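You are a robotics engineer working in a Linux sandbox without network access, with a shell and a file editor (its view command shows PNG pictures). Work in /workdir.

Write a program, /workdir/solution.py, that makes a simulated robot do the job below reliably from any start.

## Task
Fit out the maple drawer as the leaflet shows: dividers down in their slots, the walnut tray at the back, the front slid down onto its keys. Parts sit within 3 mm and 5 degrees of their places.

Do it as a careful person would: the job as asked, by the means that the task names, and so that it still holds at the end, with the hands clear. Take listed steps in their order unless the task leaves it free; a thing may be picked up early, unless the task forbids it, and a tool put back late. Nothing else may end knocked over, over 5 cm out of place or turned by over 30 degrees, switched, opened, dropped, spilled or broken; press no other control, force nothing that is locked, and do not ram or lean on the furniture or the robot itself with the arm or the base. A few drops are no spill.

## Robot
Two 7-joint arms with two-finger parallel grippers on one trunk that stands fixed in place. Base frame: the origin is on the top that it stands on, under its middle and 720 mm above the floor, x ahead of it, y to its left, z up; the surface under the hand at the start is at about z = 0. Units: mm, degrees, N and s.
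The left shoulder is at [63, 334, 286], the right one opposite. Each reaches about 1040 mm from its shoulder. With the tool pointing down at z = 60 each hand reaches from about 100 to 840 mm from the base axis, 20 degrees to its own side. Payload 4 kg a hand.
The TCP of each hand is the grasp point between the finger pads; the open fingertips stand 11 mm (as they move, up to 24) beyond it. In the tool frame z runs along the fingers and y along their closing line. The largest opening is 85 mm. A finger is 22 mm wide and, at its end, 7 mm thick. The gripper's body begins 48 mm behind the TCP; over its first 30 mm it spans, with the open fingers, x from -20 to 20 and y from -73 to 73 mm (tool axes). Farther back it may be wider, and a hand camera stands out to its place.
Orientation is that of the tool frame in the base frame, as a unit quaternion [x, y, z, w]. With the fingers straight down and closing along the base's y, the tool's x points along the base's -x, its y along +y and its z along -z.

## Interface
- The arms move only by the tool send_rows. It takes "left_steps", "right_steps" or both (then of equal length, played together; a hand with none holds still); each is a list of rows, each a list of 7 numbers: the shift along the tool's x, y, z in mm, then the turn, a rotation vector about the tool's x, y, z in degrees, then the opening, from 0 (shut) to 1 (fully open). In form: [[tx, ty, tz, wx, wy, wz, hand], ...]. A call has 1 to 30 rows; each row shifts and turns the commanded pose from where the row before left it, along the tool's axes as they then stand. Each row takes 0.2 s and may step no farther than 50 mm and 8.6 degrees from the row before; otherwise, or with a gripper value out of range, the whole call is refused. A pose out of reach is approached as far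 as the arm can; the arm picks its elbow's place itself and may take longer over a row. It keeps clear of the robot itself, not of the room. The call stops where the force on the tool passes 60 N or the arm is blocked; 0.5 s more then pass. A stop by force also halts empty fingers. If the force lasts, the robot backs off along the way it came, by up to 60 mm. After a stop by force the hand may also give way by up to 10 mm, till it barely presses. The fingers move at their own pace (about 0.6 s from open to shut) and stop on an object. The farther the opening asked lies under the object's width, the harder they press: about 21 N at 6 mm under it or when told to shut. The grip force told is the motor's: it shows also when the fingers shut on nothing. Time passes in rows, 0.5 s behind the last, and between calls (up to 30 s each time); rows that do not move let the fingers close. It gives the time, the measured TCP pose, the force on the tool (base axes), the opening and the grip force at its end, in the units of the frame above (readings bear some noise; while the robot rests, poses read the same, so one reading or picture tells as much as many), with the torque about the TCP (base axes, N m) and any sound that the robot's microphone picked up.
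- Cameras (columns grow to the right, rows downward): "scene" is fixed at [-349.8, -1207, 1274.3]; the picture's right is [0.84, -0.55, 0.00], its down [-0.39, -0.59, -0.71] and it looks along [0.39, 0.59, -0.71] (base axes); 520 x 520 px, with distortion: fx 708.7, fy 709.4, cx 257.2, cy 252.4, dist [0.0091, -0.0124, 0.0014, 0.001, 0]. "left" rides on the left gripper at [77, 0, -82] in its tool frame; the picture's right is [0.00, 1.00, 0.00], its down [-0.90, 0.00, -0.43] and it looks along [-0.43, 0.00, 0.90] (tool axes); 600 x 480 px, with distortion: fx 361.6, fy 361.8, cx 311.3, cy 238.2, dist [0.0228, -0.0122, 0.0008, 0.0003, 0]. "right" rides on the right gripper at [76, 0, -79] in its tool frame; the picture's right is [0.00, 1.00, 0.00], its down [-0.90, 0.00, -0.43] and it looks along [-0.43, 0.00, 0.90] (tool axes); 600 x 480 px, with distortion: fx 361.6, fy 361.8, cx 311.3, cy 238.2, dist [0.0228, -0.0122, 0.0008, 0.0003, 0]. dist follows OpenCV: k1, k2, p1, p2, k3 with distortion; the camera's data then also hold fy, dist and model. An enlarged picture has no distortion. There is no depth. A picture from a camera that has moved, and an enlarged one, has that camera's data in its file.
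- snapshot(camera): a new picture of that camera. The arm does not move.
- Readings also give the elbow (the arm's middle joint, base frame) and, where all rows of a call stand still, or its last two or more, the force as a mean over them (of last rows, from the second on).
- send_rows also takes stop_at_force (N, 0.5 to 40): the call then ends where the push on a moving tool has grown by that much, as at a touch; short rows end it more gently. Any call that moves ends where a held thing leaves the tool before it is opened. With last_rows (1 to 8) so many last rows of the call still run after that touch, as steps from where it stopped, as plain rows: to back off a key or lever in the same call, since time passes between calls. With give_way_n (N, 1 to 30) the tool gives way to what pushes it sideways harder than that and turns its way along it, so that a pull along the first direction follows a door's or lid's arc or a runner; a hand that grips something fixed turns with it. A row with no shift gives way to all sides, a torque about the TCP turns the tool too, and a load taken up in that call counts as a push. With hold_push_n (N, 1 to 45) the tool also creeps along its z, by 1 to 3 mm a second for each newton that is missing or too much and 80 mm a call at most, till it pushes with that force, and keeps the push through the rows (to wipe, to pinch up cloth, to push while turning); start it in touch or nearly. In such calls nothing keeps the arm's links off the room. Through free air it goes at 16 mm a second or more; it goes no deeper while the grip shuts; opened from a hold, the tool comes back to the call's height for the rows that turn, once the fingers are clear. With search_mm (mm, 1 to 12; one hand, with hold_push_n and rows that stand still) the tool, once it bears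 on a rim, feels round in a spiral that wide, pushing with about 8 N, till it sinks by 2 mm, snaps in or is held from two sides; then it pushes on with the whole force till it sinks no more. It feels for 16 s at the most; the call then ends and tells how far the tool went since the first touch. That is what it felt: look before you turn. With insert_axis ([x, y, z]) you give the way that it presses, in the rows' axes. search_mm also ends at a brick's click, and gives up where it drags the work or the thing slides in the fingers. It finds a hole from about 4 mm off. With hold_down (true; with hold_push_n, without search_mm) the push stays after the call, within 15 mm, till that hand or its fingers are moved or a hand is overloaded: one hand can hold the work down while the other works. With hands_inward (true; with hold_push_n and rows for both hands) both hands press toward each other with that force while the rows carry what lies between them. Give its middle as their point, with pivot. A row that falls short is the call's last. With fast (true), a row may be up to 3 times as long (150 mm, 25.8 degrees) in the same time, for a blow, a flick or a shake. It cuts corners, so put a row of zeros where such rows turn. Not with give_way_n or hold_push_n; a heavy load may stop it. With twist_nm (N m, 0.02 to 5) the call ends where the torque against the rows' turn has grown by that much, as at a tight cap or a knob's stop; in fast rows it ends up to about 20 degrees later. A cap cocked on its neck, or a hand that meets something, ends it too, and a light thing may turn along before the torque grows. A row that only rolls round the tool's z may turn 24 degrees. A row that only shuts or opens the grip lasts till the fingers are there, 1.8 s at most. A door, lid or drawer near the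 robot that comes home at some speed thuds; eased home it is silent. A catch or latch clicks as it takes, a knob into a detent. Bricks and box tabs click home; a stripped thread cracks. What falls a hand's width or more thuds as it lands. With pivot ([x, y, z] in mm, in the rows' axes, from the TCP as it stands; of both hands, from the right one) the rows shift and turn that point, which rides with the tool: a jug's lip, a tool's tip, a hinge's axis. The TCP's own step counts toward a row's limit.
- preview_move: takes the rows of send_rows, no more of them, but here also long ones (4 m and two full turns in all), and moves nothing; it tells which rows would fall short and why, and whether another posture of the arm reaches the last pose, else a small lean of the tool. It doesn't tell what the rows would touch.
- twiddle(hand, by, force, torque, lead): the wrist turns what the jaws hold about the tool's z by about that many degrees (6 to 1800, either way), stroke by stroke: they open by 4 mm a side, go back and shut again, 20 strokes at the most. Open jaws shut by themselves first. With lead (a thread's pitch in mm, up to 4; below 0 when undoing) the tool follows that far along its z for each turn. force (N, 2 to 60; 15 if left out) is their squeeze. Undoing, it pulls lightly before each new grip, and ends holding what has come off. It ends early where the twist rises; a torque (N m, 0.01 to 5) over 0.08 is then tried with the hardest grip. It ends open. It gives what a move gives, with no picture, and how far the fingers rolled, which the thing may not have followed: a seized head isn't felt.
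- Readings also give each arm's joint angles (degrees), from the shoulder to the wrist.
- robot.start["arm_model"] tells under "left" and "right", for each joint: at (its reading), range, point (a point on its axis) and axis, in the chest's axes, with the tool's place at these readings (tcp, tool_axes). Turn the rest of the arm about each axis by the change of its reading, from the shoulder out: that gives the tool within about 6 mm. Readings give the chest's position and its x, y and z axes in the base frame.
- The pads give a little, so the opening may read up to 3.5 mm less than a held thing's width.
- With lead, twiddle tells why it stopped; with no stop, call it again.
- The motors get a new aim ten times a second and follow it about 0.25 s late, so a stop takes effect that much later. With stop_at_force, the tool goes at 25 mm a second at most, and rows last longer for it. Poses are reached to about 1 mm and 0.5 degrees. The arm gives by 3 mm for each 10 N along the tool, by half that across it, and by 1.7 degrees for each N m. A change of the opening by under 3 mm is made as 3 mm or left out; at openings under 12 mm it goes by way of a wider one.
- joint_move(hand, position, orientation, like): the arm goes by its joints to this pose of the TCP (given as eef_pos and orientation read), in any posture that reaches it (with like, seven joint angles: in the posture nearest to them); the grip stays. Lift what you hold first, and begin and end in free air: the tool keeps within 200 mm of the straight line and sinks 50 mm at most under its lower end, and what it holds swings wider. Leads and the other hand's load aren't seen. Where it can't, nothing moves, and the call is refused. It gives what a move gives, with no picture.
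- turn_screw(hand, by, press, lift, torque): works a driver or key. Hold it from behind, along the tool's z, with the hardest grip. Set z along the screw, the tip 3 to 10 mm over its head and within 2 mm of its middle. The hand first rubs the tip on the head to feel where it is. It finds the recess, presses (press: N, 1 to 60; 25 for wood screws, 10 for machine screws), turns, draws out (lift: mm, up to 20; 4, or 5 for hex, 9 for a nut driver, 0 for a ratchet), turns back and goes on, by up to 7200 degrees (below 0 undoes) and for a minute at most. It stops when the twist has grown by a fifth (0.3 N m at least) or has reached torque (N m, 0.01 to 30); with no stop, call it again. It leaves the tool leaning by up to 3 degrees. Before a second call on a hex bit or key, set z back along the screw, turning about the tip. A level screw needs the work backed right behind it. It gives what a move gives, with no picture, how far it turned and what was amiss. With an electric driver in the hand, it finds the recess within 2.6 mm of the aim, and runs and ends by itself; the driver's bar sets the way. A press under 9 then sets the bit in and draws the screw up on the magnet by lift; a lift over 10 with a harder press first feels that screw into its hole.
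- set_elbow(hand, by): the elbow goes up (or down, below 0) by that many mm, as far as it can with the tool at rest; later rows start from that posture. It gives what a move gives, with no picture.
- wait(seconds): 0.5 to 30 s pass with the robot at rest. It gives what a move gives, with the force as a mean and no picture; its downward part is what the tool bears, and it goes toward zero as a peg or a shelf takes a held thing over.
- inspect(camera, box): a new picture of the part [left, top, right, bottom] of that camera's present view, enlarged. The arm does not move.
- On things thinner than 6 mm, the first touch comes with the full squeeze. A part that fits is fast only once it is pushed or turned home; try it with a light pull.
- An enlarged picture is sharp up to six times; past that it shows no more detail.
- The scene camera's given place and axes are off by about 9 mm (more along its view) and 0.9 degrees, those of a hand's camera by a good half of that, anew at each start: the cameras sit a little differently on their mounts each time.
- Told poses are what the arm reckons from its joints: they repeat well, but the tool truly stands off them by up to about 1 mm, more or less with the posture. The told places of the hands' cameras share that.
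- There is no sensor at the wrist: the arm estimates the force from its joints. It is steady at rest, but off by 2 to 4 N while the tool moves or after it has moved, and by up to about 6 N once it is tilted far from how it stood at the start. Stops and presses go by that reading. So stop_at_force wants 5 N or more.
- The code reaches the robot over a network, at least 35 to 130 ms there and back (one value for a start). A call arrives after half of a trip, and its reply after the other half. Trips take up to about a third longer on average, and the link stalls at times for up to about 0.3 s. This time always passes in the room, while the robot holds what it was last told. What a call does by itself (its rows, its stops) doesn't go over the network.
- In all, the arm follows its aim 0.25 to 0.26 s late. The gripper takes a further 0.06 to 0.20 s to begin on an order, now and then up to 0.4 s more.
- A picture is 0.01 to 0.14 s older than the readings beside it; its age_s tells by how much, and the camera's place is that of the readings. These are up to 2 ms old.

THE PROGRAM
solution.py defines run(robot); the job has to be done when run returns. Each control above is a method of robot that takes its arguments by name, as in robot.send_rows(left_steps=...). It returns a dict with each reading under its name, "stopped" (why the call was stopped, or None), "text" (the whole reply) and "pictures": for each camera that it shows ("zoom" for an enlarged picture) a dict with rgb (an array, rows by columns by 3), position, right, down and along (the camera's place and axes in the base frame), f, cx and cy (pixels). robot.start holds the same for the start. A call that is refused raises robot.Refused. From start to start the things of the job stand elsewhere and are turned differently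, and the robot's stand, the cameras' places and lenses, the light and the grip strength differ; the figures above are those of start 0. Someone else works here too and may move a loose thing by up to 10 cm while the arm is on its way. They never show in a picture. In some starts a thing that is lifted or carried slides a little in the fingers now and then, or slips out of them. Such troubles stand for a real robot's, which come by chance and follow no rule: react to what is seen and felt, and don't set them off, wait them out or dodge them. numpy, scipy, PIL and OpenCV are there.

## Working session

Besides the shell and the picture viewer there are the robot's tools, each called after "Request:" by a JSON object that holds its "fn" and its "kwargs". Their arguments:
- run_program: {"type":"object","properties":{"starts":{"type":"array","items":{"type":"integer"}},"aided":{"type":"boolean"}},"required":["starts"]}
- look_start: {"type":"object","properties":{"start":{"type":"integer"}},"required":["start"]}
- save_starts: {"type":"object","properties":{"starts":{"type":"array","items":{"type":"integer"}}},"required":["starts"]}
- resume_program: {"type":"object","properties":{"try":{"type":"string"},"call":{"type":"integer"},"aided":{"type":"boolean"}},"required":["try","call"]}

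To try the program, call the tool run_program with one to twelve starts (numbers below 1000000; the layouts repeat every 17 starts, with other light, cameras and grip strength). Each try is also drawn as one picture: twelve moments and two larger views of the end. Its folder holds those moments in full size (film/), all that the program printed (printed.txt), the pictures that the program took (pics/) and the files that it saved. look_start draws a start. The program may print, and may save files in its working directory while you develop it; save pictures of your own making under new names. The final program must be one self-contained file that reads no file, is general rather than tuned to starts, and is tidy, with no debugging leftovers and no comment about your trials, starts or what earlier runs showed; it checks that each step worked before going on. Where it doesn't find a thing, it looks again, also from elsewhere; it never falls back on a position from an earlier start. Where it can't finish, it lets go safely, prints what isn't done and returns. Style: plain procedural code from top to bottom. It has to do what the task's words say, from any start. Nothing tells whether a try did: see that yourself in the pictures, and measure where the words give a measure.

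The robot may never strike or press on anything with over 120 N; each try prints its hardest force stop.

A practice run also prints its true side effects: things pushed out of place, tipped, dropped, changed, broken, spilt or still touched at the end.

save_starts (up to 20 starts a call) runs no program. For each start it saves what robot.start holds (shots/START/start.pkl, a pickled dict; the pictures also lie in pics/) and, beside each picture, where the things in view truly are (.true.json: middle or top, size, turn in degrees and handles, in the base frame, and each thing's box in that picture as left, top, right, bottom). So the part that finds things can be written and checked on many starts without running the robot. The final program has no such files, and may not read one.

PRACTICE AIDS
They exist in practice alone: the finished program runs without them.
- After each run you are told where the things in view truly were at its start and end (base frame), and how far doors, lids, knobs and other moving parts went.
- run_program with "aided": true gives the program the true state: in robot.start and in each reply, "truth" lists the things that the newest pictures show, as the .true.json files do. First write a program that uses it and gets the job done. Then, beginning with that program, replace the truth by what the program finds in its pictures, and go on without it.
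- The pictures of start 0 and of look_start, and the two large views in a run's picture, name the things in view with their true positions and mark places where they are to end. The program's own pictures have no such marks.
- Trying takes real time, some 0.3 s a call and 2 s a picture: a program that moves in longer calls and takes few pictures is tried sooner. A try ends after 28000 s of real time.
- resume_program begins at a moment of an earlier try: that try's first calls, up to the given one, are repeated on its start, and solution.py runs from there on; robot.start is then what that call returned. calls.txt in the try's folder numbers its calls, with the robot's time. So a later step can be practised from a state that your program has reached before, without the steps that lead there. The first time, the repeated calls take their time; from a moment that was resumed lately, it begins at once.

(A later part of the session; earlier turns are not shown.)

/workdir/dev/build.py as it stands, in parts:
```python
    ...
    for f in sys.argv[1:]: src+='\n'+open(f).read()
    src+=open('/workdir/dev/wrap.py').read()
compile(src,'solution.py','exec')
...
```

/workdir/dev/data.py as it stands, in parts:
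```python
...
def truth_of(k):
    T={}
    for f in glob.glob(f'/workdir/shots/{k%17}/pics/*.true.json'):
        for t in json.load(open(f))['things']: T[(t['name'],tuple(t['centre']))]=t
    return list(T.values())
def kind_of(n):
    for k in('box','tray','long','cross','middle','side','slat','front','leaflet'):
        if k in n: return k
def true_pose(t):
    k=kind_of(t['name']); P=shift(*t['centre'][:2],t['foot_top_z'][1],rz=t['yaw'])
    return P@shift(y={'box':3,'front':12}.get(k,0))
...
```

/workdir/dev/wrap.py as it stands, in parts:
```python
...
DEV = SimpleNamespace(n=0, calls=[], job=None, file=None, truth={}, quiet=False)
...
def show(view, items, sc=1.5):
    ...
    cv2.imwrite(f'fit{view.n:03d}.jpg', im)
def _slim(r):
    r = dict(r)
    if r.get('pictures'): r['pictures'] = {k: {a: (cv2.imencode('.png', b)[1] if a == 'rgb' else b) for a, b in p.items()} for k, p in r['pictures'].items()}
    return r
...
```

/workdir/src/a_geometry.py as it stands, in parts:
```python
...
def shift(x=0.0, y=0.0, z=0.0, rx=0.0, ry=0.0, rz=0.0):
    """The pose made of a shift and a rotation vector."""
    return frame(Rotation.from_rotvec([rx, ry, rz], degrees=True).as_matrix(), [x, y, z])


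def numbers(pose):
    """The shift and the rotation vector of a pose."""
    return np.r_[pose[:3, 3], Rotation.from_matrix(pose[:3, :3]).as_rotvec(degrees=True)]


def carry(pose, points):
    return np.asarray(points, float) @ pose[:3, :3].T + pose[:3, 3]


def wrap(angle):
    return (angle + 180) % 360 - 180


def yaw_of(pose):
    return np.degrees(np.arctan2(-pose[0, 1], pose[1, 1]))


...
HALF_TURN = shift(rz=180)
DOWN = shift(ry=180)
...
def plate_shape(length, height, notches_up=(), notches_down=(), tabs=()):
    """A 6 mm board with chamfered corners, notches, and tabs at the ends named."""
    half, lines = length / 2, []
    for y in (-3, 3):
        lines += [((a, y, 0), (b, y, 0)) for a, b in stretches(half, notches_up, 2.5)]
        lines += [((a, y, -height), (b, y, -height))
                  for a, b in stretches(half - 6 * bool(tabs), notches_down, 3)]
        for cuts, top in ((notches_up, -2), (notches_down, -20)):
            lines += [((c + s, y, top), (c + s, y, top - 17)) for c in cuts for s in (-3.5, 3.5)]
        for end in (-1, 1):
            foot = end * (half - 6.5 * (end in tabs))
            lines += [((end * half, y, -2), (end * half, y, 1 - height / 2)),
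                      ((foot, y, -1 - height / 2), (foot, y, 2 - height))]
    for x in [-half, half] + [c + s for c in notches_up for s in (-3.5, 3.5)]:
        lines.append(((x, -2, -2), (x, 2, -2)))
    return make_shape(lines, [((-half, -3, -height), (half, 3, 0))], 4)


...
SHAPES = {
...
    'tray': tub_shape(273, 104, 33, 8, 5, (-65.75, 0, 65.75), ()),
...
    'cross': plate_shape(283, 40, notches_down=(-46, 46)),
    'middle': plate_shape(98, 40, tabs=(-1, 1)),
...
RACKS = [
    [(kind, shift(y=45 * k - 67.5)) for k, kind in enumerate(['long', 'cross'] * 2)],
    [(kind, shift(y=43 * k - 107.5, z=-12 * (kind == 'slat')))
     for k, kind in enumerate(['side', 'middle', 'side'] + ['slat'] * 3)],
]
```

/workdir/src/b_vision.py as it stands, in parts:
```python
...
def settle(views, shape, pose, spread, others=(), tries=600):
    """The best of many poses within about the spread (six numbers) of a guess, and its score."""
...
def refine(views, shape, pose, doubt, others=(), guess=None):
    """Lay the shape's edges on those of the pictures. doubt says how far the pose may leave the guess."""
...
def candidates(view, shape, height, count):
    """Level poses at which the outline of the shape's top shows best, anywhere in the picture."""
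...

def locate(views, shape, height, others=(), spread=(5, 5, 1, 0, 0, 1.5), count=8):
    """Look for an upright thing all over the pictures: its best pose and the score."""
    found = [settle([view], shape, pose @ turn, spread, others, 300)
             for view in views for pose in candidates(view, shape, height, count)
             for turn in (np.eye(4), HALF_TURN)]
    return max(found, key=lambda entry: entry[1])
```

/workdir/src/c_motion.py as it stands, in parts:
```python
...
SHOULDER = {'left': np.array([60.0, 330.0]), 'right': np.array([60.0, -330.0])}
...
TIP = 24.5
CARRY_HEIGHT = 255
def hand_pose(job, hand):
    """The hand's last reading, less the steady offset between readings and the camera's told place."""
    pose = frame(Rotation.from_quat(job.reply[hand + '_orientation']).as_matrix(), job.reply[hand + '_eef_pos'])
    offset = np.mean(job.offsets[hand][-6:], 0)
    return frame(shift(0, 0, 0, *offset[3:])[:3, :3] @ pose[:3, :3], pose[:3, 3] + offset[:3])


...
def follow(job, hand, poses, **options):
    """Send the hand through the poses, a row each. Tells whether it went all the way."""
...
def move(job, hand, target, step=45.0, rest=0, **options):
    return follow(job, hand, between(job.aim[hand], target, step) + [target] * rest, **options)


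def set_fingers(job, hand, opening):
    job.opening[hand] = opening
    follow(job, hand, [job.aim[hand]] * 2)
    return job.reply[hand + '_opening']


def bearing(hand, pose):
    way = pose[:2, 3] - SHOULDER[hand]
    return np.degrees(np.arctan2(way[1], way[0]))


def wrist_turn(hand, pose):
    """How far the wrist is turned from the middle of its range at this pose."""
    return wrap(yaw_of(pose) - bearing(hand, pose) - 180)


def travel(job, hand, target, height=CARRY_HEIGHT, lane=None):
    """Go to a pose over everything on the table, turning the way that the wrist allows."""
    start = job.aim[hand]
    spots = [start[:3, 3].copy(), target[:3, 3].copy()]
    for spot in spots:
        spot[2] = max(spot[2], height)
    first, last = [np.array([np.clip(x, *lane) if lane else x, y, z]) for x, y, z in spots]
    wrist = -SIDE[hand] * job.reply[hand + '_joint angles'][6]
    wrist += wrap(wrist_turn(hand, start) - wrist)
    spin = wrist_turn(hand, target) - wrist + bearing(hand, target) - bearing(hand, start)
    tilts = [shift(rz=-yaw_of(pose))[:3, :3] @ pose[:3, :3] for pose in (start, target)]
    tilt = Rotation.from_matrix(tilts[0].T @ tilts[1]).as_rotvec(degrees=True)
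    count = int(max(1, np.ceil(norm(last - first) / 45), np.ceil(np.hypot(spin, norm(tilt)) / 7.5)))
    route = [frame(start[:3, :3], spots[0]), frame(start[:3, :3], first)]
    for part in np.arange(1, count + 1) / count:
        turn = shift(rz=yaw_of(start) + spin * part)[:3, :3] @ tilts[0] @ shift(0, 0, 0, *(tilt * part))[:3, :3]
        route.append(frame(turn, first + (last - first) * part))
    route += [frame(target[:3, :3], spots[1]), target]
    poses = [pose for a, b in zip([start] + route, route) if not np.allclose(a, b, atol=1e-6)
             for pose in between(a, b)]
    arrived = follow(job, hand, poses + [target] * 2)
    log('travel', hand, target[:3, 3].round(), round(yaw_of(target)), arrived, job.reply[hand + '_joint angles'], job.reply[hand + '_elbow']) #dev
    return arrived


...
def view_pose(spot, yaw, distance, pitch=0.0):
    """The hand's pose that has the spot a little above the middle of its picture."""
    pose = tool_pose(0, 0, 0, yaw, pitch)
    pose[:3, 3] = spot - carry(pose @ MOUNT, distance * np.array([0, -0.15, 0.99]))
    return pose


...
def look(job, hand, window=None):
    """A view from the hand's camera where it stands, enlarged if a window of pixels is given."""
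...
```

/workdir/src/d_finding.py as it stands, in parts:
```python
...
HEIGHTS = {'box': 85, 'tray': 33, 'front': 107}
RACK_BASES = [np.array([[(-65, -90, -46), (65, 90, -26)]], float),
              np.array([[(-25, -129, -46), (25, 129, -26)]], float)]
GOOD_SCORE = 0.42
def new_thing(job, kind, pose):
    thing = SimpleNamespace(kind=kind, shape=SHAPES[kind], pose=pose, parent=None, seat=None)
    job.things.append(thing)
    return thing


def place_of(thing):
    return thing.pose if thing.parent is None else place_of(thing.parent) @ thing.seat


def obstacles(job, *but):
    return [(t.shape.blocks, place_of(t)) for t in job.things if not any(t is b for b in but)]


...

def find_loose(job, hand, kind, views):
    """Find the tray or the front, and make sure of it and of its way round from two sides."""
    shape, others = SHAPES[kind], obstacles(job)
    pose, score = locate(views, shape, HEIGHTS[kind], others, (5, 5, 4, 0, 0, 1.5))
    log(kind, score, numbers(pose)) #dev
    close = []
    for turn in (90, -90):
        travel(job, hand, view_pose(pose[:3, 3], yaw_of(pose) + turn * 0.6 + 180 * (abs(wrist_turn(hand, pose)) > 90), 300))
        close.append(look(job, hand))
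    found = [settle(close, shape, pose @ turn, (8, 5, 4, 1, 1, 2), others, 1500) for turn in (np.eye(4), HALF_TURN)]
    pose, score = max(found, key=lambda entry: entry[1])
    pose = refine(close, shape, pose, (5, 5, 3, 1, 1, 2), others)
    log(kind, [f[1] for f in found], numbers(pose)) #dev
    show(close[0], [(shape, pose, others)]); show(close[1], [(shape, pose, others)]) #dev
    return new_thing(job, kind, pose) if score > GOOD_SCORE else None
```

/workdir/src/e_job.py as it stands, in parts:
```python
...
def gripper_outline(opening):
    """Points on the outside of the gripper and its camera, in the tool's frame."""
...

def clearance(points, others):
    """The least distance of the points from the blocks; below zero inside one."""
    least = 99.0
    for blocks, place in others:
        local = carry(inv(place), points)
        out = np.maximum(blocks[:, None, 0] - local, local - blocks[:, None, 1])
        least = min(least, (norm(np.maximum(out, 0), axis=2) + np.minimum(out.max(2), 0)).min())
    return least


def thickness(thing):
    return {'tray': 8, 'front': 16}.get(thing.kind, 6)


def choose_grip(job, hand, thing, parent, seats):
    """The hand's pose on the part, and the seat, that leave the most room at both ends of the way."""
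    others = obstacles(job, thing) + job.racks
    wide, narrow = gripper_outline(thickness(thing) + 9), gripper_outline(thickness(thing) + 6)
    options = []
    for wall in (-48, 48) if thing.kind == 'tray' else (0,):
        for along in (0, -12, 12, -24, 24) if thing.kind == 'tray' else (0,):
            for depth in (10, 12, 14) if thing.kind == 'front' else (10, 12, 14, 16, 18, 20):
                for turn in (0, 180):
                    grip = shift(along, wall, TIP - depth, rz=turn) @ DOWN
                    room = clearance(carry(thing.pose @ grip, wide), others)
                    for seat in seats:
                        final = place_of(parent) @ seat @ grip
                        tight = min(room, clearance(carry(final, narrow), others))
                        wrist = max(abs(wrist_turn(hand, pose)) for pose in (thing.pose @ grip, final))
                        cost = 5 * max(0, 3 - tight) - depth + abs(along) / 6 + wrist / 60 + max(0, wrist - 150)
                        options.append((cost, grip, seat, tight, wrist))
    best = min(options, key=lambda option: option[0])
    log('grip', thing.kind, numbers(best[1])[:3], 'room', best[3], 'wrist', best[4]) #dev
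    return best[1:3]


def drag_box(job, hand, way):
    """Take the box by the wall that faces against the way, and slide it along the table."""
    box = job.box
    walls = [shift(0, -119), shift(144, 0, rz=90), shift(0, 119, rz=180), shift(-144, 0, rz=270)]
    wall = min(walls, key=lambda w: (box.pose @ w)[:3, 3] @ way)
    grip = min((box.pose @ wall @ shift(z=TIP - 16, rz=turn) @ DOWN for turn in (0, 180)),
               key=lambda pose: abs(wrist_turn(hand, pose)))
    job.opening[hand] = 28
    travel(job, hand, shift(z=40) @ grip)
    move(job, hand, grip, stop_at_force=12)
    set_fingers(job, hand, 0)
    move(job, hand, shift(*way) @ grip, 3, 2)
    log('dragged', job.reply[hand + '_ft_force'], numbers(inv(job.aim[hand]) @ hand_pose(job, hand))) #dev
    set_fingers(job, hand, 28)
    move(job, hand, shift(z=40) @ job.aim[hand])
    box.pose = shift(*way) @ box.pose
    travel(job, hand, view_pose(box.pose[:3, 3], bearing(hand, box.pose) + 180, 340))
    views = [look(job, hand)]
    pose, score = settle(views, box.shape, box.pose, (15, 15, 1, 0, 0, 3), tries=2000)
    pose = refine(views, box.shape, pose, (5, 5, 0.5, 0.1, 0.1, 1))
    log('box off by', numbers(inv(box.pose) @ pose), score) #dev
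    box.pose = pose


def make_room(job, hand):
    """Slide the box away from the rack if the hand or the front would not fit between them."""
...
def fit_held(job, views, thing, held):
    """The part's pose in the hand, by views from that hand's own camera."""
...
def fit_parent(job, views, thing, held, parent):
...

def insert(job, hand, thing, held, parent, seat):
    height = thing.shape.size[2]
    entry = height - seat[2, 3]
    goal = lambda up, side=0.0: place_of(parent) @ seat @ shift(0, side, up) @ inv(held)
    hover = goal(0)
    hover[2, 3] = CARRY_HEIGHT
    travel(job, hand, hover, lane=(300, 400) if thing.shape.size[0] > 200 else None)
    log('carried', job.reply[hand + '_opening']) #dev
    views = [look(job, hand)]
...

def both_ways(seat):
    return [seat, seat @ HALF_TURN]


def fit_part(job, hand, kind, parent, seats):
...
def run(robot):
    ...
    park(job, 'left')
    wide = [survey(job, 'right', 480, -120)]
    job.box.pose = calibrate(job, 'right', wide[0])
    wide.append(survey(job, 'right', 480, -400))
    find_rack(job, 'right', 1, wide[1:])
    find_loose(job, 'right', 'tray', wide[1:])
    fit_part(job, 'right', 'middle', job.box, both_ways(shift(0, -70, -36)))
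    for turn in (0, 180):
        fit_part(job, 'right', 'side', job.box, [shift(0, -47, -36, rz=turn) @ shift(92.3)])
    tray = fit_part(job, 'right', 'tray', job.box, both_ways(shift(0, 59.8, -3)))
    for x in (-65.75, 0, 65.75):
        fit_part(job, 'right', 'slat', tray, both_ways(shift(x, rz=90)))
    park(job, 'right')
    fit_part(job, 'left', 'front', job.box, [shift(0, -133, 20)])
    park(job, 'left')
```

```bash
cd /workdir; python3 - <<'E'
import re
def sub(f,a,b):
    s=open(f).read(); assert s.count(a)==1,(f,a,s.count(a)); open(f,'w').write(s.replace(a,b))
sub('src/a_geometry.py',"""    for x in [-half, half] + [c + s for c in notches_up for s in (-3.5, 3.5)]:
        lines.append(((x, -2, -2), (x, 2, -2)))
""","""    for x, inward in [(-half, 2), (half, -2)] + [(c + 3.5 * s, 2 * s) for c in notches_up for s in (-1, 1)]:
        lines += [((x, -2, -2), (x, 2, -2)), ((x + inward, -2, 0), (x + inward, 2, 0))]
""")
sub('src/a_geometry.py',"(-65.75, 0, 65.75)","(-65.8, 0, 65.8)")
s=open('src/c_motion.py').read()
a=s.index('def wrist_turn');b=s.index('def travel')
s=s[:a]+'''def posture(hand, pose):
    """The arm at this pose with its elbow up: wrist from shoulder, elbow height, wrist bend and turn."""
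    wrist = pose[:3, 3] - 309.5 * pose[:3, 2] - np.r_[SHOULDER[hand], 286]
    span = np.clip(norm(wrist), 120, 734)
    rise = np.arctan2(wrist[2], norm(wrist[:2])) + np.arccos((421 ** 2 + span ** 2 - 314 ** 2) / (842 * span))
    elbow = 421 * np.r_[np.cos(rise) * wrist[:2] / norm(wrist[:2]), np.sin(rise)]
    forearm = (wrist - elbow) @ pose[:3, :3] / 314
    return SimpleNamespace(wrist=wrist, elbow=elbow[2] + 286, bend=np.degrees(np.arccos(np.clip(forearm[2], -1, 1))),
                           turn=np.degrees(np.arctan2(forearm[1], forearm[0])))


def strain(hand, pose):
    """Zero where the arm is at ease; grows as the pose nears or passes the ends of its joints."""
    arm = posture(hand, pose)
    excess = [256 - norm(arm.wrist), norm(arm.wrist) - 715, 150 - norm(arm.wrist[:2]),
              arm.bend - 110, 15 - arm.bend, abs(arm.turn) - 155]
    return np.maximum(excess, 0).sum()


def raise_elbow(job, hand):
    sag = posture(hand, job.aim[hand]).elbow - job.reply[hand + '_elbow'][2]
    if sag > 15:
        job.reply = job.robot.set_elbow(hand=hand, by=float(sag))
        log('elbow', sag, job.reply[hand + '_joint angles'], job.reply['stopped'], numbers(inv(job.aim[hand]) @ hand_pose(job, hand))) #dev


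'''+s[b:]
s=s.replace("""    wrist += wrap(wrist_turn(hand, start) - wrist)
    spin = wrist_turn(hand, target) - wrist + bearing(hand, target) - bearing(hand, start)
""","""    arms = posture(hand, start), posture(hand, target)
    swing = np.diff([np.degrees(np.arctan2(arm.wrist[1], arm.wrist[0])) for arm in arms])[0]
    spin = arms[1].turn - wrist - wrap(arms[0].turn - wrist) + swing
    spin += wrap(yaw_of(target) - yaw_of(start) - spin)
""")
s=s.replace("""job.reply[hand + '_elbow']) #dev
    return arrived""","""round(arms[1].turn)) #dev
    raise_elbow(job, hand)
    return arrived""")
open('src/c_motion.py','w').write(s)
s=open('src/d_finding.py').read()
s=s.replace("""RACK_BASES = [np.array([[(-65, -90, -46), (65, 90, -26)]], float),
              np.array([[(-25, -129, -46), (25, 129, -26)]], float)]""","""RACK_BASES = [np.array([[(-outer, -end, -46), (outer, end, -40)], [(-outer, -end, -46), (12 - outer, end, -26)],
                        [(outer - 12, -end, -46), (outer, end, -26)]], float) for outer, end in ((65, 90), (25, 129))]""")
a=s.index('def find_loose')
s=s[:a]+'''def easiest(hand, poses):
    return min(poses, key=lambda pose: strain(hand, pose) + abs(posture(hand, pose).turn) / 100)


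def find_loose(job, hand, kind, views):
    """Find the tray or the front, and make sure of it and of its way round from two sides."""
    shape, others = SHAPES[kind], obstacles(job)
    pose, score = locate(views, shape, HEIGHTS[kind], others, (5, 5, 4, 0, 0, 1.5))
    log(kind, score, numbers(pose)) #dev
    close = []
    for turn in (90, -90):
        travel(job, hand, easiest(hand, [view_pose(pose[:3, 3], yaw_of(pose) + turn + a, 330, -8) for a in (-30, 0, 30)]))
        close.append(look(job, hand))
    found = [settle(close, shape, pose @ turn, (8, 5, 4, 1, 1, 2), others, 1500) for turn in (np.eye(4), HALF_TURN)]
    pose, score = max(found, key=lambda entry: entry[1])
    pose = refine(close, shape, pose, (5, 5, 3, 1, 1, 2), others)
    log(kind, [f[1] for f in found], numbers(pose)) #dev
    show(close[0], [(shape, pose, others)]); show(close[1], [(shape, pose, others)]) #dev
    return new_thing(job, kind, pose) if score > GOOD_SCORE else None
'''
open('src/d_finding.py','w').write(s)
s=open('src/b_vision.py').read()
a=s.index('def locate')
s=s[:a]+'''def clearance(points, others):
    """The least distance of the points from the blocks; below zero inside one."""
    least = 99.0
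    for blocks, place in others:
        local = carry(inv(place), points)
        out = np.maximum(blocks[:, None, 0] - local, local - blocks[:, None, 1])
        least = min(least, (norm(np.maximum(out, 0), axis=2) + np.minimum(out.max(2), 0)).min())
    return least


def locate(views, shape, height, others=(), spread=(5, 5, 1, 0, 0, 1.5), count=8):
    """Look for an upright thing all over the pictures, where nothing else stands: its best pose and score."""
    found = [(np.eye(4), 0.0)]
    for view in views:
        free = [pose for pose in candidates(view, shape, height, 5 * count)
                if clearance(carry(pose, shape.points), others) > -2]
        found += [settle([view], shape, pose @ turn, spread, others, 300)
                  for pose in free[:count] for turn in (np.eye(4), HALF_TURN)]
    return max(found, key=lambda entry: entry[1])
'''
open('src/b_vision.py','w').write(s)
s=open('src/e_job.py').read()
a=s.index('def clearance');b=s.index('def thickness');s=s[:a]+s[b:]
a=s.index('def choose_grip');b=s.index('def drag_box')
s=s[:a]+'''def grips(thing):
    """Ways to hold a part from above, as (cost, the hand's pose in the part's frame), the best first."""
    tray, front = thing.kind == 'tray', thing.kind == 'front'
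    options = [(lean / 2 + abs(along) / 4 - depth,
                shift(along, wall, -depth, rz=turn) @ DOWN @ shift(ry=lean) @ shift(z=-TIP))
               for wall in ((-48, 48) if tray else (0,))
               for along in ((0, -12, 12, -24, 24) if tray else (0,))
               for depth in range(10, 16 if front else 22, 2)
               for lean in ((0,) if tray else range(0, 55, 5))
               for turn in (0, 180)]
    return sorted(options, key=lambda option: option[0])


def choose_grip(job, hand, thing, parent, seats):
    """The grip and the seat that the arm reaches with ease, with room at both ends of the way."""
    others = obstacles(job, thing) + job.racks
    wide, narrow = gripper_outline(thickness(thing) + 9), gripper_outline(thickness(thing) + 6)
    best = (np.inf, None, None)
    for cost, grip in grips(thing):
        for seat in seats:
            start, final = thing.pose @ grip, place_of(parent) @ seat @ grip
            total = cost + abs(posture(hand, final).turn) / 100
            total += sum(strain(hand, shift(z=z) @ pose) for pose, z in ((start, 0), (start, 110), (final, 0), (final, 190)))
            if total < best[0]:
                room = min(clearance(carry(start, wide), others), clearance(carry(final, narrow), others))
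                total += 5 * max(0, 3 - room)
                if total < best[0]:
                    best = total, grip, seat
                    note = f'{thing.kind} {cost:.0f}/{total:.0f} lean {np.degrees(np.arccos(-grip[2, 2])):.0f} z {grip[2, 3]:.0f} room {room:.0f} turn {posture(hand, start).turn:.0f} {posture(hand, final).turn:.0f}' #dev
    log('grip', note) #dev
    return best[1:]


'''+s[b:]
s=s.replace("""    grip = min((box.pose @ wall @ shift(z=TIP - 16, rz=turn) @ DOWN for turn in (0, 180)),
               key=lambda pose: abs(wrist_turn(hand, pose)))""","""    grip = easiest(hand, [box.pose @ wall @ shift(z=TIP - 16, rz=turn) @ DOWN for turn in (0, 180)])""")
s=s.replace('-36','-37').replace('shift(0, -47,','shift(0, -40,').replace('59.8, -3)','59.8, -4)').replace('65.75','65.8')
a=s.index('def insert');b=s.index('def both_ways')
s=s[:a]+'''MOUTHS = {'long': (77,), 'cross': (77, 20), 'middle': (40, 20), 'side': (77, 40, 20),
          'tray': (37,), 'slat': (28,), 'front': (71,)}


def sway(thing, row, size):
    """A small to and fro of the part: mostly sideways, a little lengthwise and round its upright."""
    side, along, twist = np.sin(2 * np.pi * row / np.array([8, 11, 13])) * size
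    return shift(0.7 * along, side, rz=np.degrees(0.6 * twist / (thing.shape.size[0] / 2)))


def insert(job, hand, thing, held, parent, seat):
    mouths = MOUTHS[thing.kind]
    entry = mouths[0]
    goal = lambda up, side=0.0, extra=np.eye(4): place_of(parent) @ seat @ shift(0, side, up) @ extra @ inv(held)
    hover = goal(0)
    hover[2, 3] = CARRY_HEIGHT
    travel(job, hand, hover, lane=(300, 400) if thing.shape.size[0] > 200 else None)
    log('carried', job.reply[hand + '_opening']) #dev
    views = [look(job, hand)]
    first = held
    true_held(job, views[-1], thing, held) #dev
    held = fit_held(job, views, thing, first)
    fit_parent(job, views, thing, held, parent)
    job.aim[hand] = views[0].hand
    if thing.kind == 'front':
        move(job, hand, goal(100, -6))
        move(job, hand, goal(78, -6), 5, 2)
        move(job, hand, goal(78, 1.0), 1.5, 3)
        log('at wall', numbers(inv(job.aim[hand]) @ hand_pose(job, hand)), job.reply[hand + '_ft_force']) #dev
        move(job, hand, goal(62, 1.0), 2, 2, stop_at_force=10)
        log('on keys', numbers(inv(job.aim[hand]) @ hand_pose(job, hand)), job.reply[hand + '_ft_force']) #dev
    else:
        move(job, hand, goal(entry + 12))
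        follow(job, hand, [goal(entry + 12 - 8 * min(1, row / 20), 0, sway(thing, row, 2 * max(0, 1 - row / 24))) for row in range(1, 28)])
        views.append(look(job, hand))
        true_held(job, views[-1], thing, held) #dev
        held = fit_held(job, views, thing, first)
        fit_parent(job, views, thing, held, parent)
        off = numbers(inv(place_of(parent) @ seat @ shift(z=entry + 4)) @ views[-1].hand @ held)
        log('off', off, 'lag', numbers(inv(job.aim[hand]) @ views[-1].hand)) #dev
        job.aim[hand] = views[-1].hand
        for mouth in mouths:
            move(job, hand, goal(mouth + 3), 5)
            follow(job, hand, [goal(mouth + 3 - 0.28 * min(row, 28), 0, sway(thing, row, 1.2 * (row < 28))) for row in range(1, 31)])
            log('PROBE', mouth, numbers(goal(mouth - 4.84) @ held)[:0], numbers(inv(job.aim[hand] @ held) @ hand_pose(job, hand) @ held), job.reply[hand + '_ft_force'], job.reply[hand + '_ft_torque']) #dev
    done = move(job, hand, goal(-1.5), 4, 3, stop_at_force=10)
    log('HOME', done, numbers(inv(goal(0) @ held) @ hand_pose(job, hand) @ held), job.reply[hand + '_ft_force']) #dev
    set_fingers(job, hand, thickness(thing) + 7)
    move(job, hand, shift(z=30) @ job.aim[hand], 10)
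    thing.parent, thing.seat = parent, seat


'''+s[b:]
open('src/e_job.py','w').write(s)
s=open('dev/wrap.py').read()
s=s.replace("def _slim(r):","""def _true(kind, near):
    best = None
    for t in DEV.calls[-1][2].get('truth', []):
        if kind in t['name'].replace('walnut top','') and (best is None or norm(np.array(t['centre'])-near) < norm(np.array(best['centre'])-near)): best = t
    return best
def true_held(job, view, thing, held):
    mid = carry(view.hand@held, thing.shape.blocks.reshape(-1, 3).min(0)+thing.shape.size/2)
    t = _true(thing.kind, mid)
    if t:
        d = (np.array(t['centre'])-mid)@(view.hand@held)[:3, :3]
        log('TRUE' + ('SLIP' if norm(d) > 3.5 or t['tilt'] else ''), d.round(1), 'tilt', t['tilt'])
def _slim(r):""")
open('dev/wrap.py','w').write(s)
E
cat > /tmp/t10.py <<'E'
exec(open('/workdir/dev/data.py').read())
for f in sorted(glob.glob('/workdir/src/[c-z]_*.py')): exec(compile(open(f).read(),f,'exec'))
OUT=[]
def log(*a): OUT.append(' '.join(map(str,a[1:])))
def drag_box(job,hand,way): job.box.pose=shift(*way)@job.box.pose
def pick(*a): pass
def insert(job,hand,thing,held,parent,seat): thing.parent,thing.seat=parent,seat
for k in range(17):
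    T=truth_of(k); job=SimpleNamespace(things=[],racks=[]); OUT.clear()
    tp=lambda kind:[true_pose(t) for t in T if kind_of(t['name'])==kind]
    job.box=new_thing(job,'box',tp('box')[0])
    for i,P in enumerate((min(tp('long'),key=lambda p:p[1,3])@shift(y=67.5),tp('middle')[0]@shift(y=64.5))):
        job.racks.append((RACK_BASES[i],P))
        for a,b in RACKS[i]: new_thing(job,a,P@b)
    for a in('tray','front'): new_thing(job,a,tp(a)[0])
    make_room(job,'left')
    for x in (-46, 46): fit_part(job, 'left', 'long', job.box, [shift(x, 0, -37, rz=90)])
    for y in (64, 12): fit_part(job, 'left', 'cross', job.box, both_ways(shift(0, y, -37)))
    fit_part(job, 'right', 'middle', job.box, both_ways(shift(0, -70, -37)))
    ss=[shift(0, -40, -37, rz=turn) @ shift(92.3) for turn in(0,180)]
    t=fit_part(job, 'right', 'side', job.box, ss)
    fit_part(job, 'right', 'side', job.box, [s for s in ss if s is not t.seat])
    tray = fit_part(job, 'right', 'tray', job.box, both_ways(shift(0, 59.8, -4)))
    for x in (-65.8, 0, 65.8): fit_part(job, 'right', 'slat', tray, both_ways(shift(x, rz=90)))
    fit_part(job, 'left', 'front', job.box, [shift(0, -133, 20)])
    def bad(o):
        a,b=o.split()[1].split('/'); return float(b)-float(a)>3 or 'lean 0' not in o
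    print(k,'shift',OUT[0],tp('side')[0][:2,3],[o for o in OUT[1:] if '/' in o and bad(o)])
E
time python3 /tmp/t10.py
```

```text
0 shift 0 [ 240. -515.] ['slat -20/-14 lean 0 z 4 room 2 turn 121 68', 'slat -20/-14 lean 0 z 4 room 2 turn 118 64', 'slat -20/-14 lean 0 z 4 room 2 turn 115 58']
1 shift 0 [ 190. -515.] ['cross -14/-6 lean 0 z 10 room 2 turn -149 -31', 'middle -18/-14 lean 0 z 6 room 3 turn 137 58', 'side -18/-14 lean 5 z 4 room 5 turn 157 98', 'slat -20/-15 lean 0 z 4 room 2 turn 126 -30', 'slat -20/-15 lean 0 z 4 room 2 turn 121 -23', 'slat -20/-15 lean 0 z 4 room 2 turn 118 -14', 'front -14/0 lean 0 z 10 room 6 turn -162 -18']
2 shift 12 [ 240. -415.] ['middle -14/-11 lean 5 z 8 room 3 turn 132 43', 'side -12/-3 lean 15 z 4 room 4 turn 162 133', 'tray -20/-14 lean 0 z 4 room 17 turn -1 -138', 'slat -20/-15 lean 0 z 4 room 2 turn 105 -49', 'slat -20/-15 lean 0 z 4 room 2 turn 104 -43', 'slat -20/-15 lean 0 z 4 room 2 turn 102 -36']
3 shift 8 [ 240. -415.] ['middle -14/-11 lean 5 z 8 room 3 turn 132 50', 'side -12/-5 lean 15 z 4 room 4 turn 162 116', 'slat -20/-15 lean 0 z 4 room 2 turn 105 -44', 'slat -20/-15 lean 0 z 4 room 2 turn 104 -38', 'slat -20/-15 lean 0 z 4 room 2 turn 102 -32']
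4 shift 0 [ 240. -415.] ['middle -14/-11 lean 5 z 8 room 3 turn 132 -41', 'side -12/-3 lean 15 z 4 room 4 turn 162 -119', 'slat -20/-15 lean 0 z 4 room 2 turn 105 38', 'slat -20/-15 lean 0 z 4 room 2 turn 104 45', 'slat -20/-15 lean 0 z 4 room 2 turn 102 50']
5 shift 0 [ 240. -415.] ['cross -14/-6 lean 0 z 10 room 2 turn 9 62', 'middle -14/-11 lean 5 z 8 room 3 turn 132 -71', 'side -12/-4 lean 15 z 4 room 4 turn 162 -124', 'slat -20/-15 lean 0 z 4 room 2 turn 105 34', 'slat -20/-15 lean 0 z 4 room 2 turn 104 44', 'slat -20/-14 lean 0 z 4 room 2 turn 102 52']
6 shift 0 [ 240. -465.] ['side -18/-15 lean 5 z 4 room 5 turn 146 -61', 'slat -20/-14 lean 0 z 4 room 2 turn 114 69', 'slat -20/-14 lean 0 z 4 room 2 turn 111 65', 'slat -20/-14 lean 0 z 4 room 2 turn 109 60']
7 shift 6 [ 240. -415.] ['middle -14/-11 lean 5 z 8 room 3 turn 132 -42', 'side -12/-4 lean 15 z 4 room 4 turn 162 -104', 'tray -14/7 lean 0 z 4 room 15 turn -2 152', 'slat -20/-14 lean 0 z 4 room 2 turn 105 73', 'slat -20/-14 lean 0 z 4 room 2 turn 104 70', 'slat -20/-14 lean 0 z 4 room 2 turn 102 66']
8 shift 16 [ 240. -415.] ['cross -14/-6 lean 0 z 10 room 2 turn 9 -36', 'middle -14/-11 lean 5 z 8 room 3 turn 132 57', 'side -12/-4 lean 15 z 4 room 4 turn 162 122', 'slat -20/-15 lean 0 z 4 room 2 turn 105 -40', 'slat -20/-15 lean 0 z 4 room 2 turn 104 -34', 'slat -20/-15 lean 0 z 4 room 2 turn 102 -26', 'front -14/-3 lean 0 z 10 room 6 turn -4 160']
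9 shift 20 [ 240. -365.] ['cross -14/-6 lean 0 z 10 room 2 turn -1 47', 'middle -9/-3 lean 10 z 10 room 3 turn 142 -75', 'side -8/12 lean 25 z 2 room 3 turn 173 -146', 'tray -20/-14 lean 0 z 4 room 17 turn -28 -54', 'slat -20/-15 lean 0 z 4 room 2 turn 96 26', 'slat -20/-15 lean 0 z 4 room 2 turn 96 33', 'slat -20/-15 lean 0 z 4 room 2 turn 95 39']
10 shift 0 [ 240. -415.] ['middle -14/-11 lean 5 z 8 room 3 turn 132 55', 'side -12/-4 lean 15 z 4 room 4 turn 162 126', 'slat -20/-15 lean 0 z 4 room 2 turn 105 -41', 'slat -20/-15 lean 0 z 4 room 2 turn 104 -35', 'slat -20/-15 lean 0 z 4 room 2 turn 102 -28']
11 shift 16 [ 240. -515.] ['tray -14/3 lean 0 z 4 room 15 turn 8 145', 'slat -20/-14 lean 0 z 4 room 2 turn 121 70', 'slat -20/-14 lean 0 z 4 room 2 turn 118 65', 'slat -20/-14 lean 0 z 4 room 2 turn 115 59']
12 shift 8 [ 240. -365.] ['middle -9/-4 lean 10 z 10 room 3 turn 142 58', 'side -8/12 lean 25 z 2 room 3 turn 173 152', 'slat -20/-15 lean 0 z 4 room 2 turn 96 -47', 'slat -20/-15 lean 0 z 4 room 2 turn 96 -42', 'slat -20/-15 lean 0 z 4 room 2 turn 95 -36']
13 shift 0 [ 240. -415.] ['middle -14/-11 lean 5 z 8 room 3 turn 132 -45', 'side -12/-5 lean 15 z 4 room 4 turn 162 -101', 'slat -20/-14 lean 0 z 4 room 2 turn 105 62', 'slat -20/-14 lean 0 z 4 room 2 turn 104 67', 'slat -20/-14 lean 0 z 4 room 2 turn 102 70']
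14 shift 0 [ 240. -315.] ['middle -4/-1 lean 15 z 12 room 3 turn -152 -95', 'side -5/18 lean 30 z 1 room 3 turn -177 -131', 'slat -20/-15 lean 0 z 4 room 2 turn 87 30', 'slat -20/-15 lean 0 z 4 room 2 turn 88 40', 'slat -20/-15 lean 0 z 4 room 2 turn 88 47']
15 shift 0 [ 240. -365.] ['middle -9/-4 lean 10 z 10 room 3 turn 142 59', 'side -8/12 lean 25 z 2 room 3 turn 173 146', 'slat -20/-15 lean 0 z 4 room 2 turn 96 -46', 'slat -20/-15 lean 0 z 4 room 2 turn 96 -41', 'slat -20/-15 lean 0 z 4 room 2 turn 95 -35']
16 shift 18 [ 240. -415.] ['middle -14/-11 lean 5 z 8 room 3 turn 132 45', 'side -12/-4 lean 15 z 4 room 4 turn 162 126', 'tray -20/-13 lean 0 z 4 room 17 turn -3 -136', 'slat -20/-15 lean 0 z 4 room 2 turn 105 -47', 'slat -20/-15 lean 0 z 4 room 2 turn 104 -42', 'slat -20/-15 lean 0 z 4 room 2 turn 102 -35']
real	0m16.656s
user	0m16.786s
sys	0m0.040s
```

```bash
cd /workdir; ls; ls src dev runs; wc -l src/*.py; cat src/a_geometry.py
```

```text
dev
pics
runs
shots
solution.py
src
start0
dev:
build.py
data.py
fit0.py
lib0.py
lib1.py
mont.py
wrap.py

runs:
002_start1
003_start4
004_start4
005_start4
006_start4
007_start4
008_start0
008_start1
008_start10
008_start11
008_start12
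008_start2
008_start3
008_start5
008_start6
008_start7
008_start8
008_start9
009_start13
009_start14
009_start15
009_start16
009_start17
009_start18
009_start26
009_start4
010_start4

src:
a_geometry.py
b_vision.py
c_motion.py
d_finding.py
e_job.py
  144 src/a_geometry.py
  194 src/b_vision.py
  147 src/c_motion.py
  103 src/d_finding.py
  238 src/e_job.py
  826 total
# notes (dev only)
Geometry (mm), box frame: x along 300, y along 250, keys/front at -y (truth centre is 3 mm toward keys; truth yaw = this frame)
box 300x250x85 wall 12 floor 8; slots 7 wide 4 deep, no lead-in; long slots x=+-46; side slots y=-40 (CORRECTED) (side div), 12, 64 (cross)
"""Fit out the maple drawer: dividers, tray, slats and front. Units: mm, degrees, N.

Poses are 4 x 4 matrices in the base frame. Every part has its origin in the middle
of its top and its x along its length; the keys of the box are on its -y side.
"""
from types import SimpleNamespace

import cv2
import numpy as np
from numpy.linalg import inv, norm
from scipy import fft
from scipy.optimize import least_squares
from scipy.spatial.transform import Rotation


# ---------------------------------------------------------------- poses

def frame(turn, place):
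    pose = np.eye(4)
    pose[:3, :3] = turn
    pose[:3, 3] = place
    return pose


def shift(x=0.0, y=0.0, z=0.0, rx=0.0, ry=0.0, rz=0.0):
    """The pose made of a shift and a rotation vector."""
    return frame(Rotation.from_rotvec([rx, ry, rz], degrees=True).as_matrix(), [x, y, z])


def numbers(pose):
    """The shift and the rotation vector of a pose."""
    return np.r_[pose[:3, 3], Rotation.from_matrix(pose[:3, :3]).as_rotvec(degrees=True)]


def carry(pose, points):
    return np.asarray(points, float) @ pose[:3, :3].T + pose[:3, 3]


def wrap(angle):
    return (angle + 180) % 360 - 180


def yaw_of(pose):
    return np.degrees(np.arctan2(-pose[0, 1], pose[1, 1]))


def level(pose, z=None):
    """The same place and heading, without any tilt."""
    return shift(pose[0, 3], pose[1, 3], pose[2, 3] if z is None else z, rz=yaw_of(pose))


HALF_TURN = shift(rz=180)
DOWN = shift(ry=180)
MOUNT = shift(76.8, 0, -81, ry=-25.5) @ shift(rz=90)


# ---------------------------------------------------------------- the parts of the kit

def make_shape(lines, blocks, step):
    """A shape is points along its edges, their directions, and the blocks that it fills."""
    points, ways = [], []
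    for start, end in np.array(lines, float):
        count = max(2, round(norm(end - start) / step))
        points += [start + (end - start) * (k + 0.5) / count for k in range(count)]
        ways += [(end - start) / norm(end - start)] * count
    blocks = np.array(blocks, float)
    return SimpleNamespace(points=np.array(points), ways=np.array(ways), blocks=blocks,
                           size=blocks[:, 1].max(0) - blocks[:, 0].min(0))


def stretches(half, cuts, margin):
    """What is left of -half..half between the 7 mm wide cuts."""
    ends = [-half + margin] + [c + s * (3.5 + margin) for c in cuts for s in (-1, 1)] + [half - margin]
    return list(zip(ends[::2], ends[1::2]))


def tub_shape(length, width, height, wall, floor, slots_x, slots_y):
    """An open box with upright slots in its walls."""
    lines, blocks = [], []
    for along, across, slots, order in ((length / 2, width / 2, slots_x, [0, 1, 2]),
                                        (width / 2, length / 2, slots_y, [1, 0, 2])):
        for side in (-1, 1):
            outer, inner, low = side * across, side * (across - wall), floor - height
            found = [((2 - along, outer, 0), (along - 2, outer, 0))]
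            for a, b in stretches(along - wall, slots, 1.5):
                found += [((a, inner, z), (b, inner, z)) for z in (0, low)]
            for edge in [c + s for c in slots for s in (-3.5, 3.5)]:
                found.append(((edge, inner, -2), (edge, inner, low + 3)))
            lines += [np.array(line)[:, order] for line in found]
            blocks.append(np.sort(np.array([(-along, inner, -height), (along, outer, 0)])[:, order], 0))
    return make_shape(lines, blocks, 6)


def plate_shape(length, height, notches_up=(), notches_down=(), tabs=()):
    """A 6 mm board with chamfered corners, notches, and tabs at the ends named."""
    half, lines = length / 2, []
    for y in (-3, 3):
        lines += [((a, y, 0), (b, y, 0)) for a, b in stretches(half, notches_up, 2.5)]
        lines += [((a, y, -height), (b, y, -height))
                  for a, b in stretches(half - 6 * bool(tabs), notches_down, 3)]
        for cuts, top in ((notches_up, -2), (notches_down, -20)):
            lines += [((c + s, y, top), (c + s, y, top - 17)) for c in cuts for s in (-3.5, 3.5)]
        for end in (-1, 1):
            foot = end * (half - 6.5 * (end in tabs))
            lines += [((end * half, y, -2), (end * half, y, 1 - height / 2)),
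                      ((foot, y, -1 - height / 2), (foot, y, 2 - height))]
    for x, inward in [(-half, 2), (half, -2)] + [(c + 3.5 * s, 2 * s) for c in notches_up for s in (-1, 1)]:
        lines += [((x, -2, -2), (x, 2, -2)), ((x + inward, -2, 0), (x + inward, 2, 0))]
    return make_shape(lines, [((-half, -3, -height), (half, 3, 0))], 4)


def front_shape():
    """The drawer front: the knob is on its -y side, the two grooves are in its back."""
    lines = [((-153, y, z), (153, y, z)) for y in (-8, 8) for z in (0, -105)]
    lines += [((x, y, -2), (x, y, -103)) for x in (-155, 155) for y in (-8, 8)]
    lines += [((x, -6, 0), (x, 6, 0)) for x in (-155, 155)]
    lines += [((c + s, 8, -37), (c + s, 8, -101)) for c in (-90, 90) for s in (-4.8, 4.8)]
    return make_shape(lines, [((-155, -8, -105), (155, 8, 0)), ((-12, -32, -65), (12, -8, -40))], 6)


def group_shape(members):
    """Several shapes as one; members are (shape, pose) without any turn."""
    return SimpleNamespace(points=np.vstack([s.points + p[:3, 3] for s, p in members]),
                           ways=np.vstack([s.ways for s, p in members]),
                           blocks=np.vstack([s.blocks + p[:3, 3] for s, p in members]))


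SHAPES = {
    'box': tub_shape(300, 250, 85, 12, 8, (-46, 46), (-40, 12, 64)),
    'tray': tub_shape(273, 104, 33, 8, 5, (-65.8, 0, 65.8), ()),
    'long': plate_shape(233, 40, notches_up=(-70, -40, 12, 64)),
    'cross': plate_shape(283, 40, notches_down=(-46, 46)),
    'middle': plate_shape(98, 40, tabs=(-1, 1)),
    'side': plate_shape(98, 40, tabs=(-1,)),
    'slat': plate_shape(95, 28),
    'front': front_shape(),
}

# What each rack holds, slot by slot, about the middle of the dividers' tops.
RACKS = [
    [(kind, shift(y=45 * k - 67.5)) for k, kind in enumerate(['long', 'cross'] * 2)],
    [(kind, shift(y=43 * k - 107.5, z=-12 * (kind == 'slat')))
     for k, kind in enumerate(['side', 'middle', 'side'] + ['slat'] * 3)],
]
```

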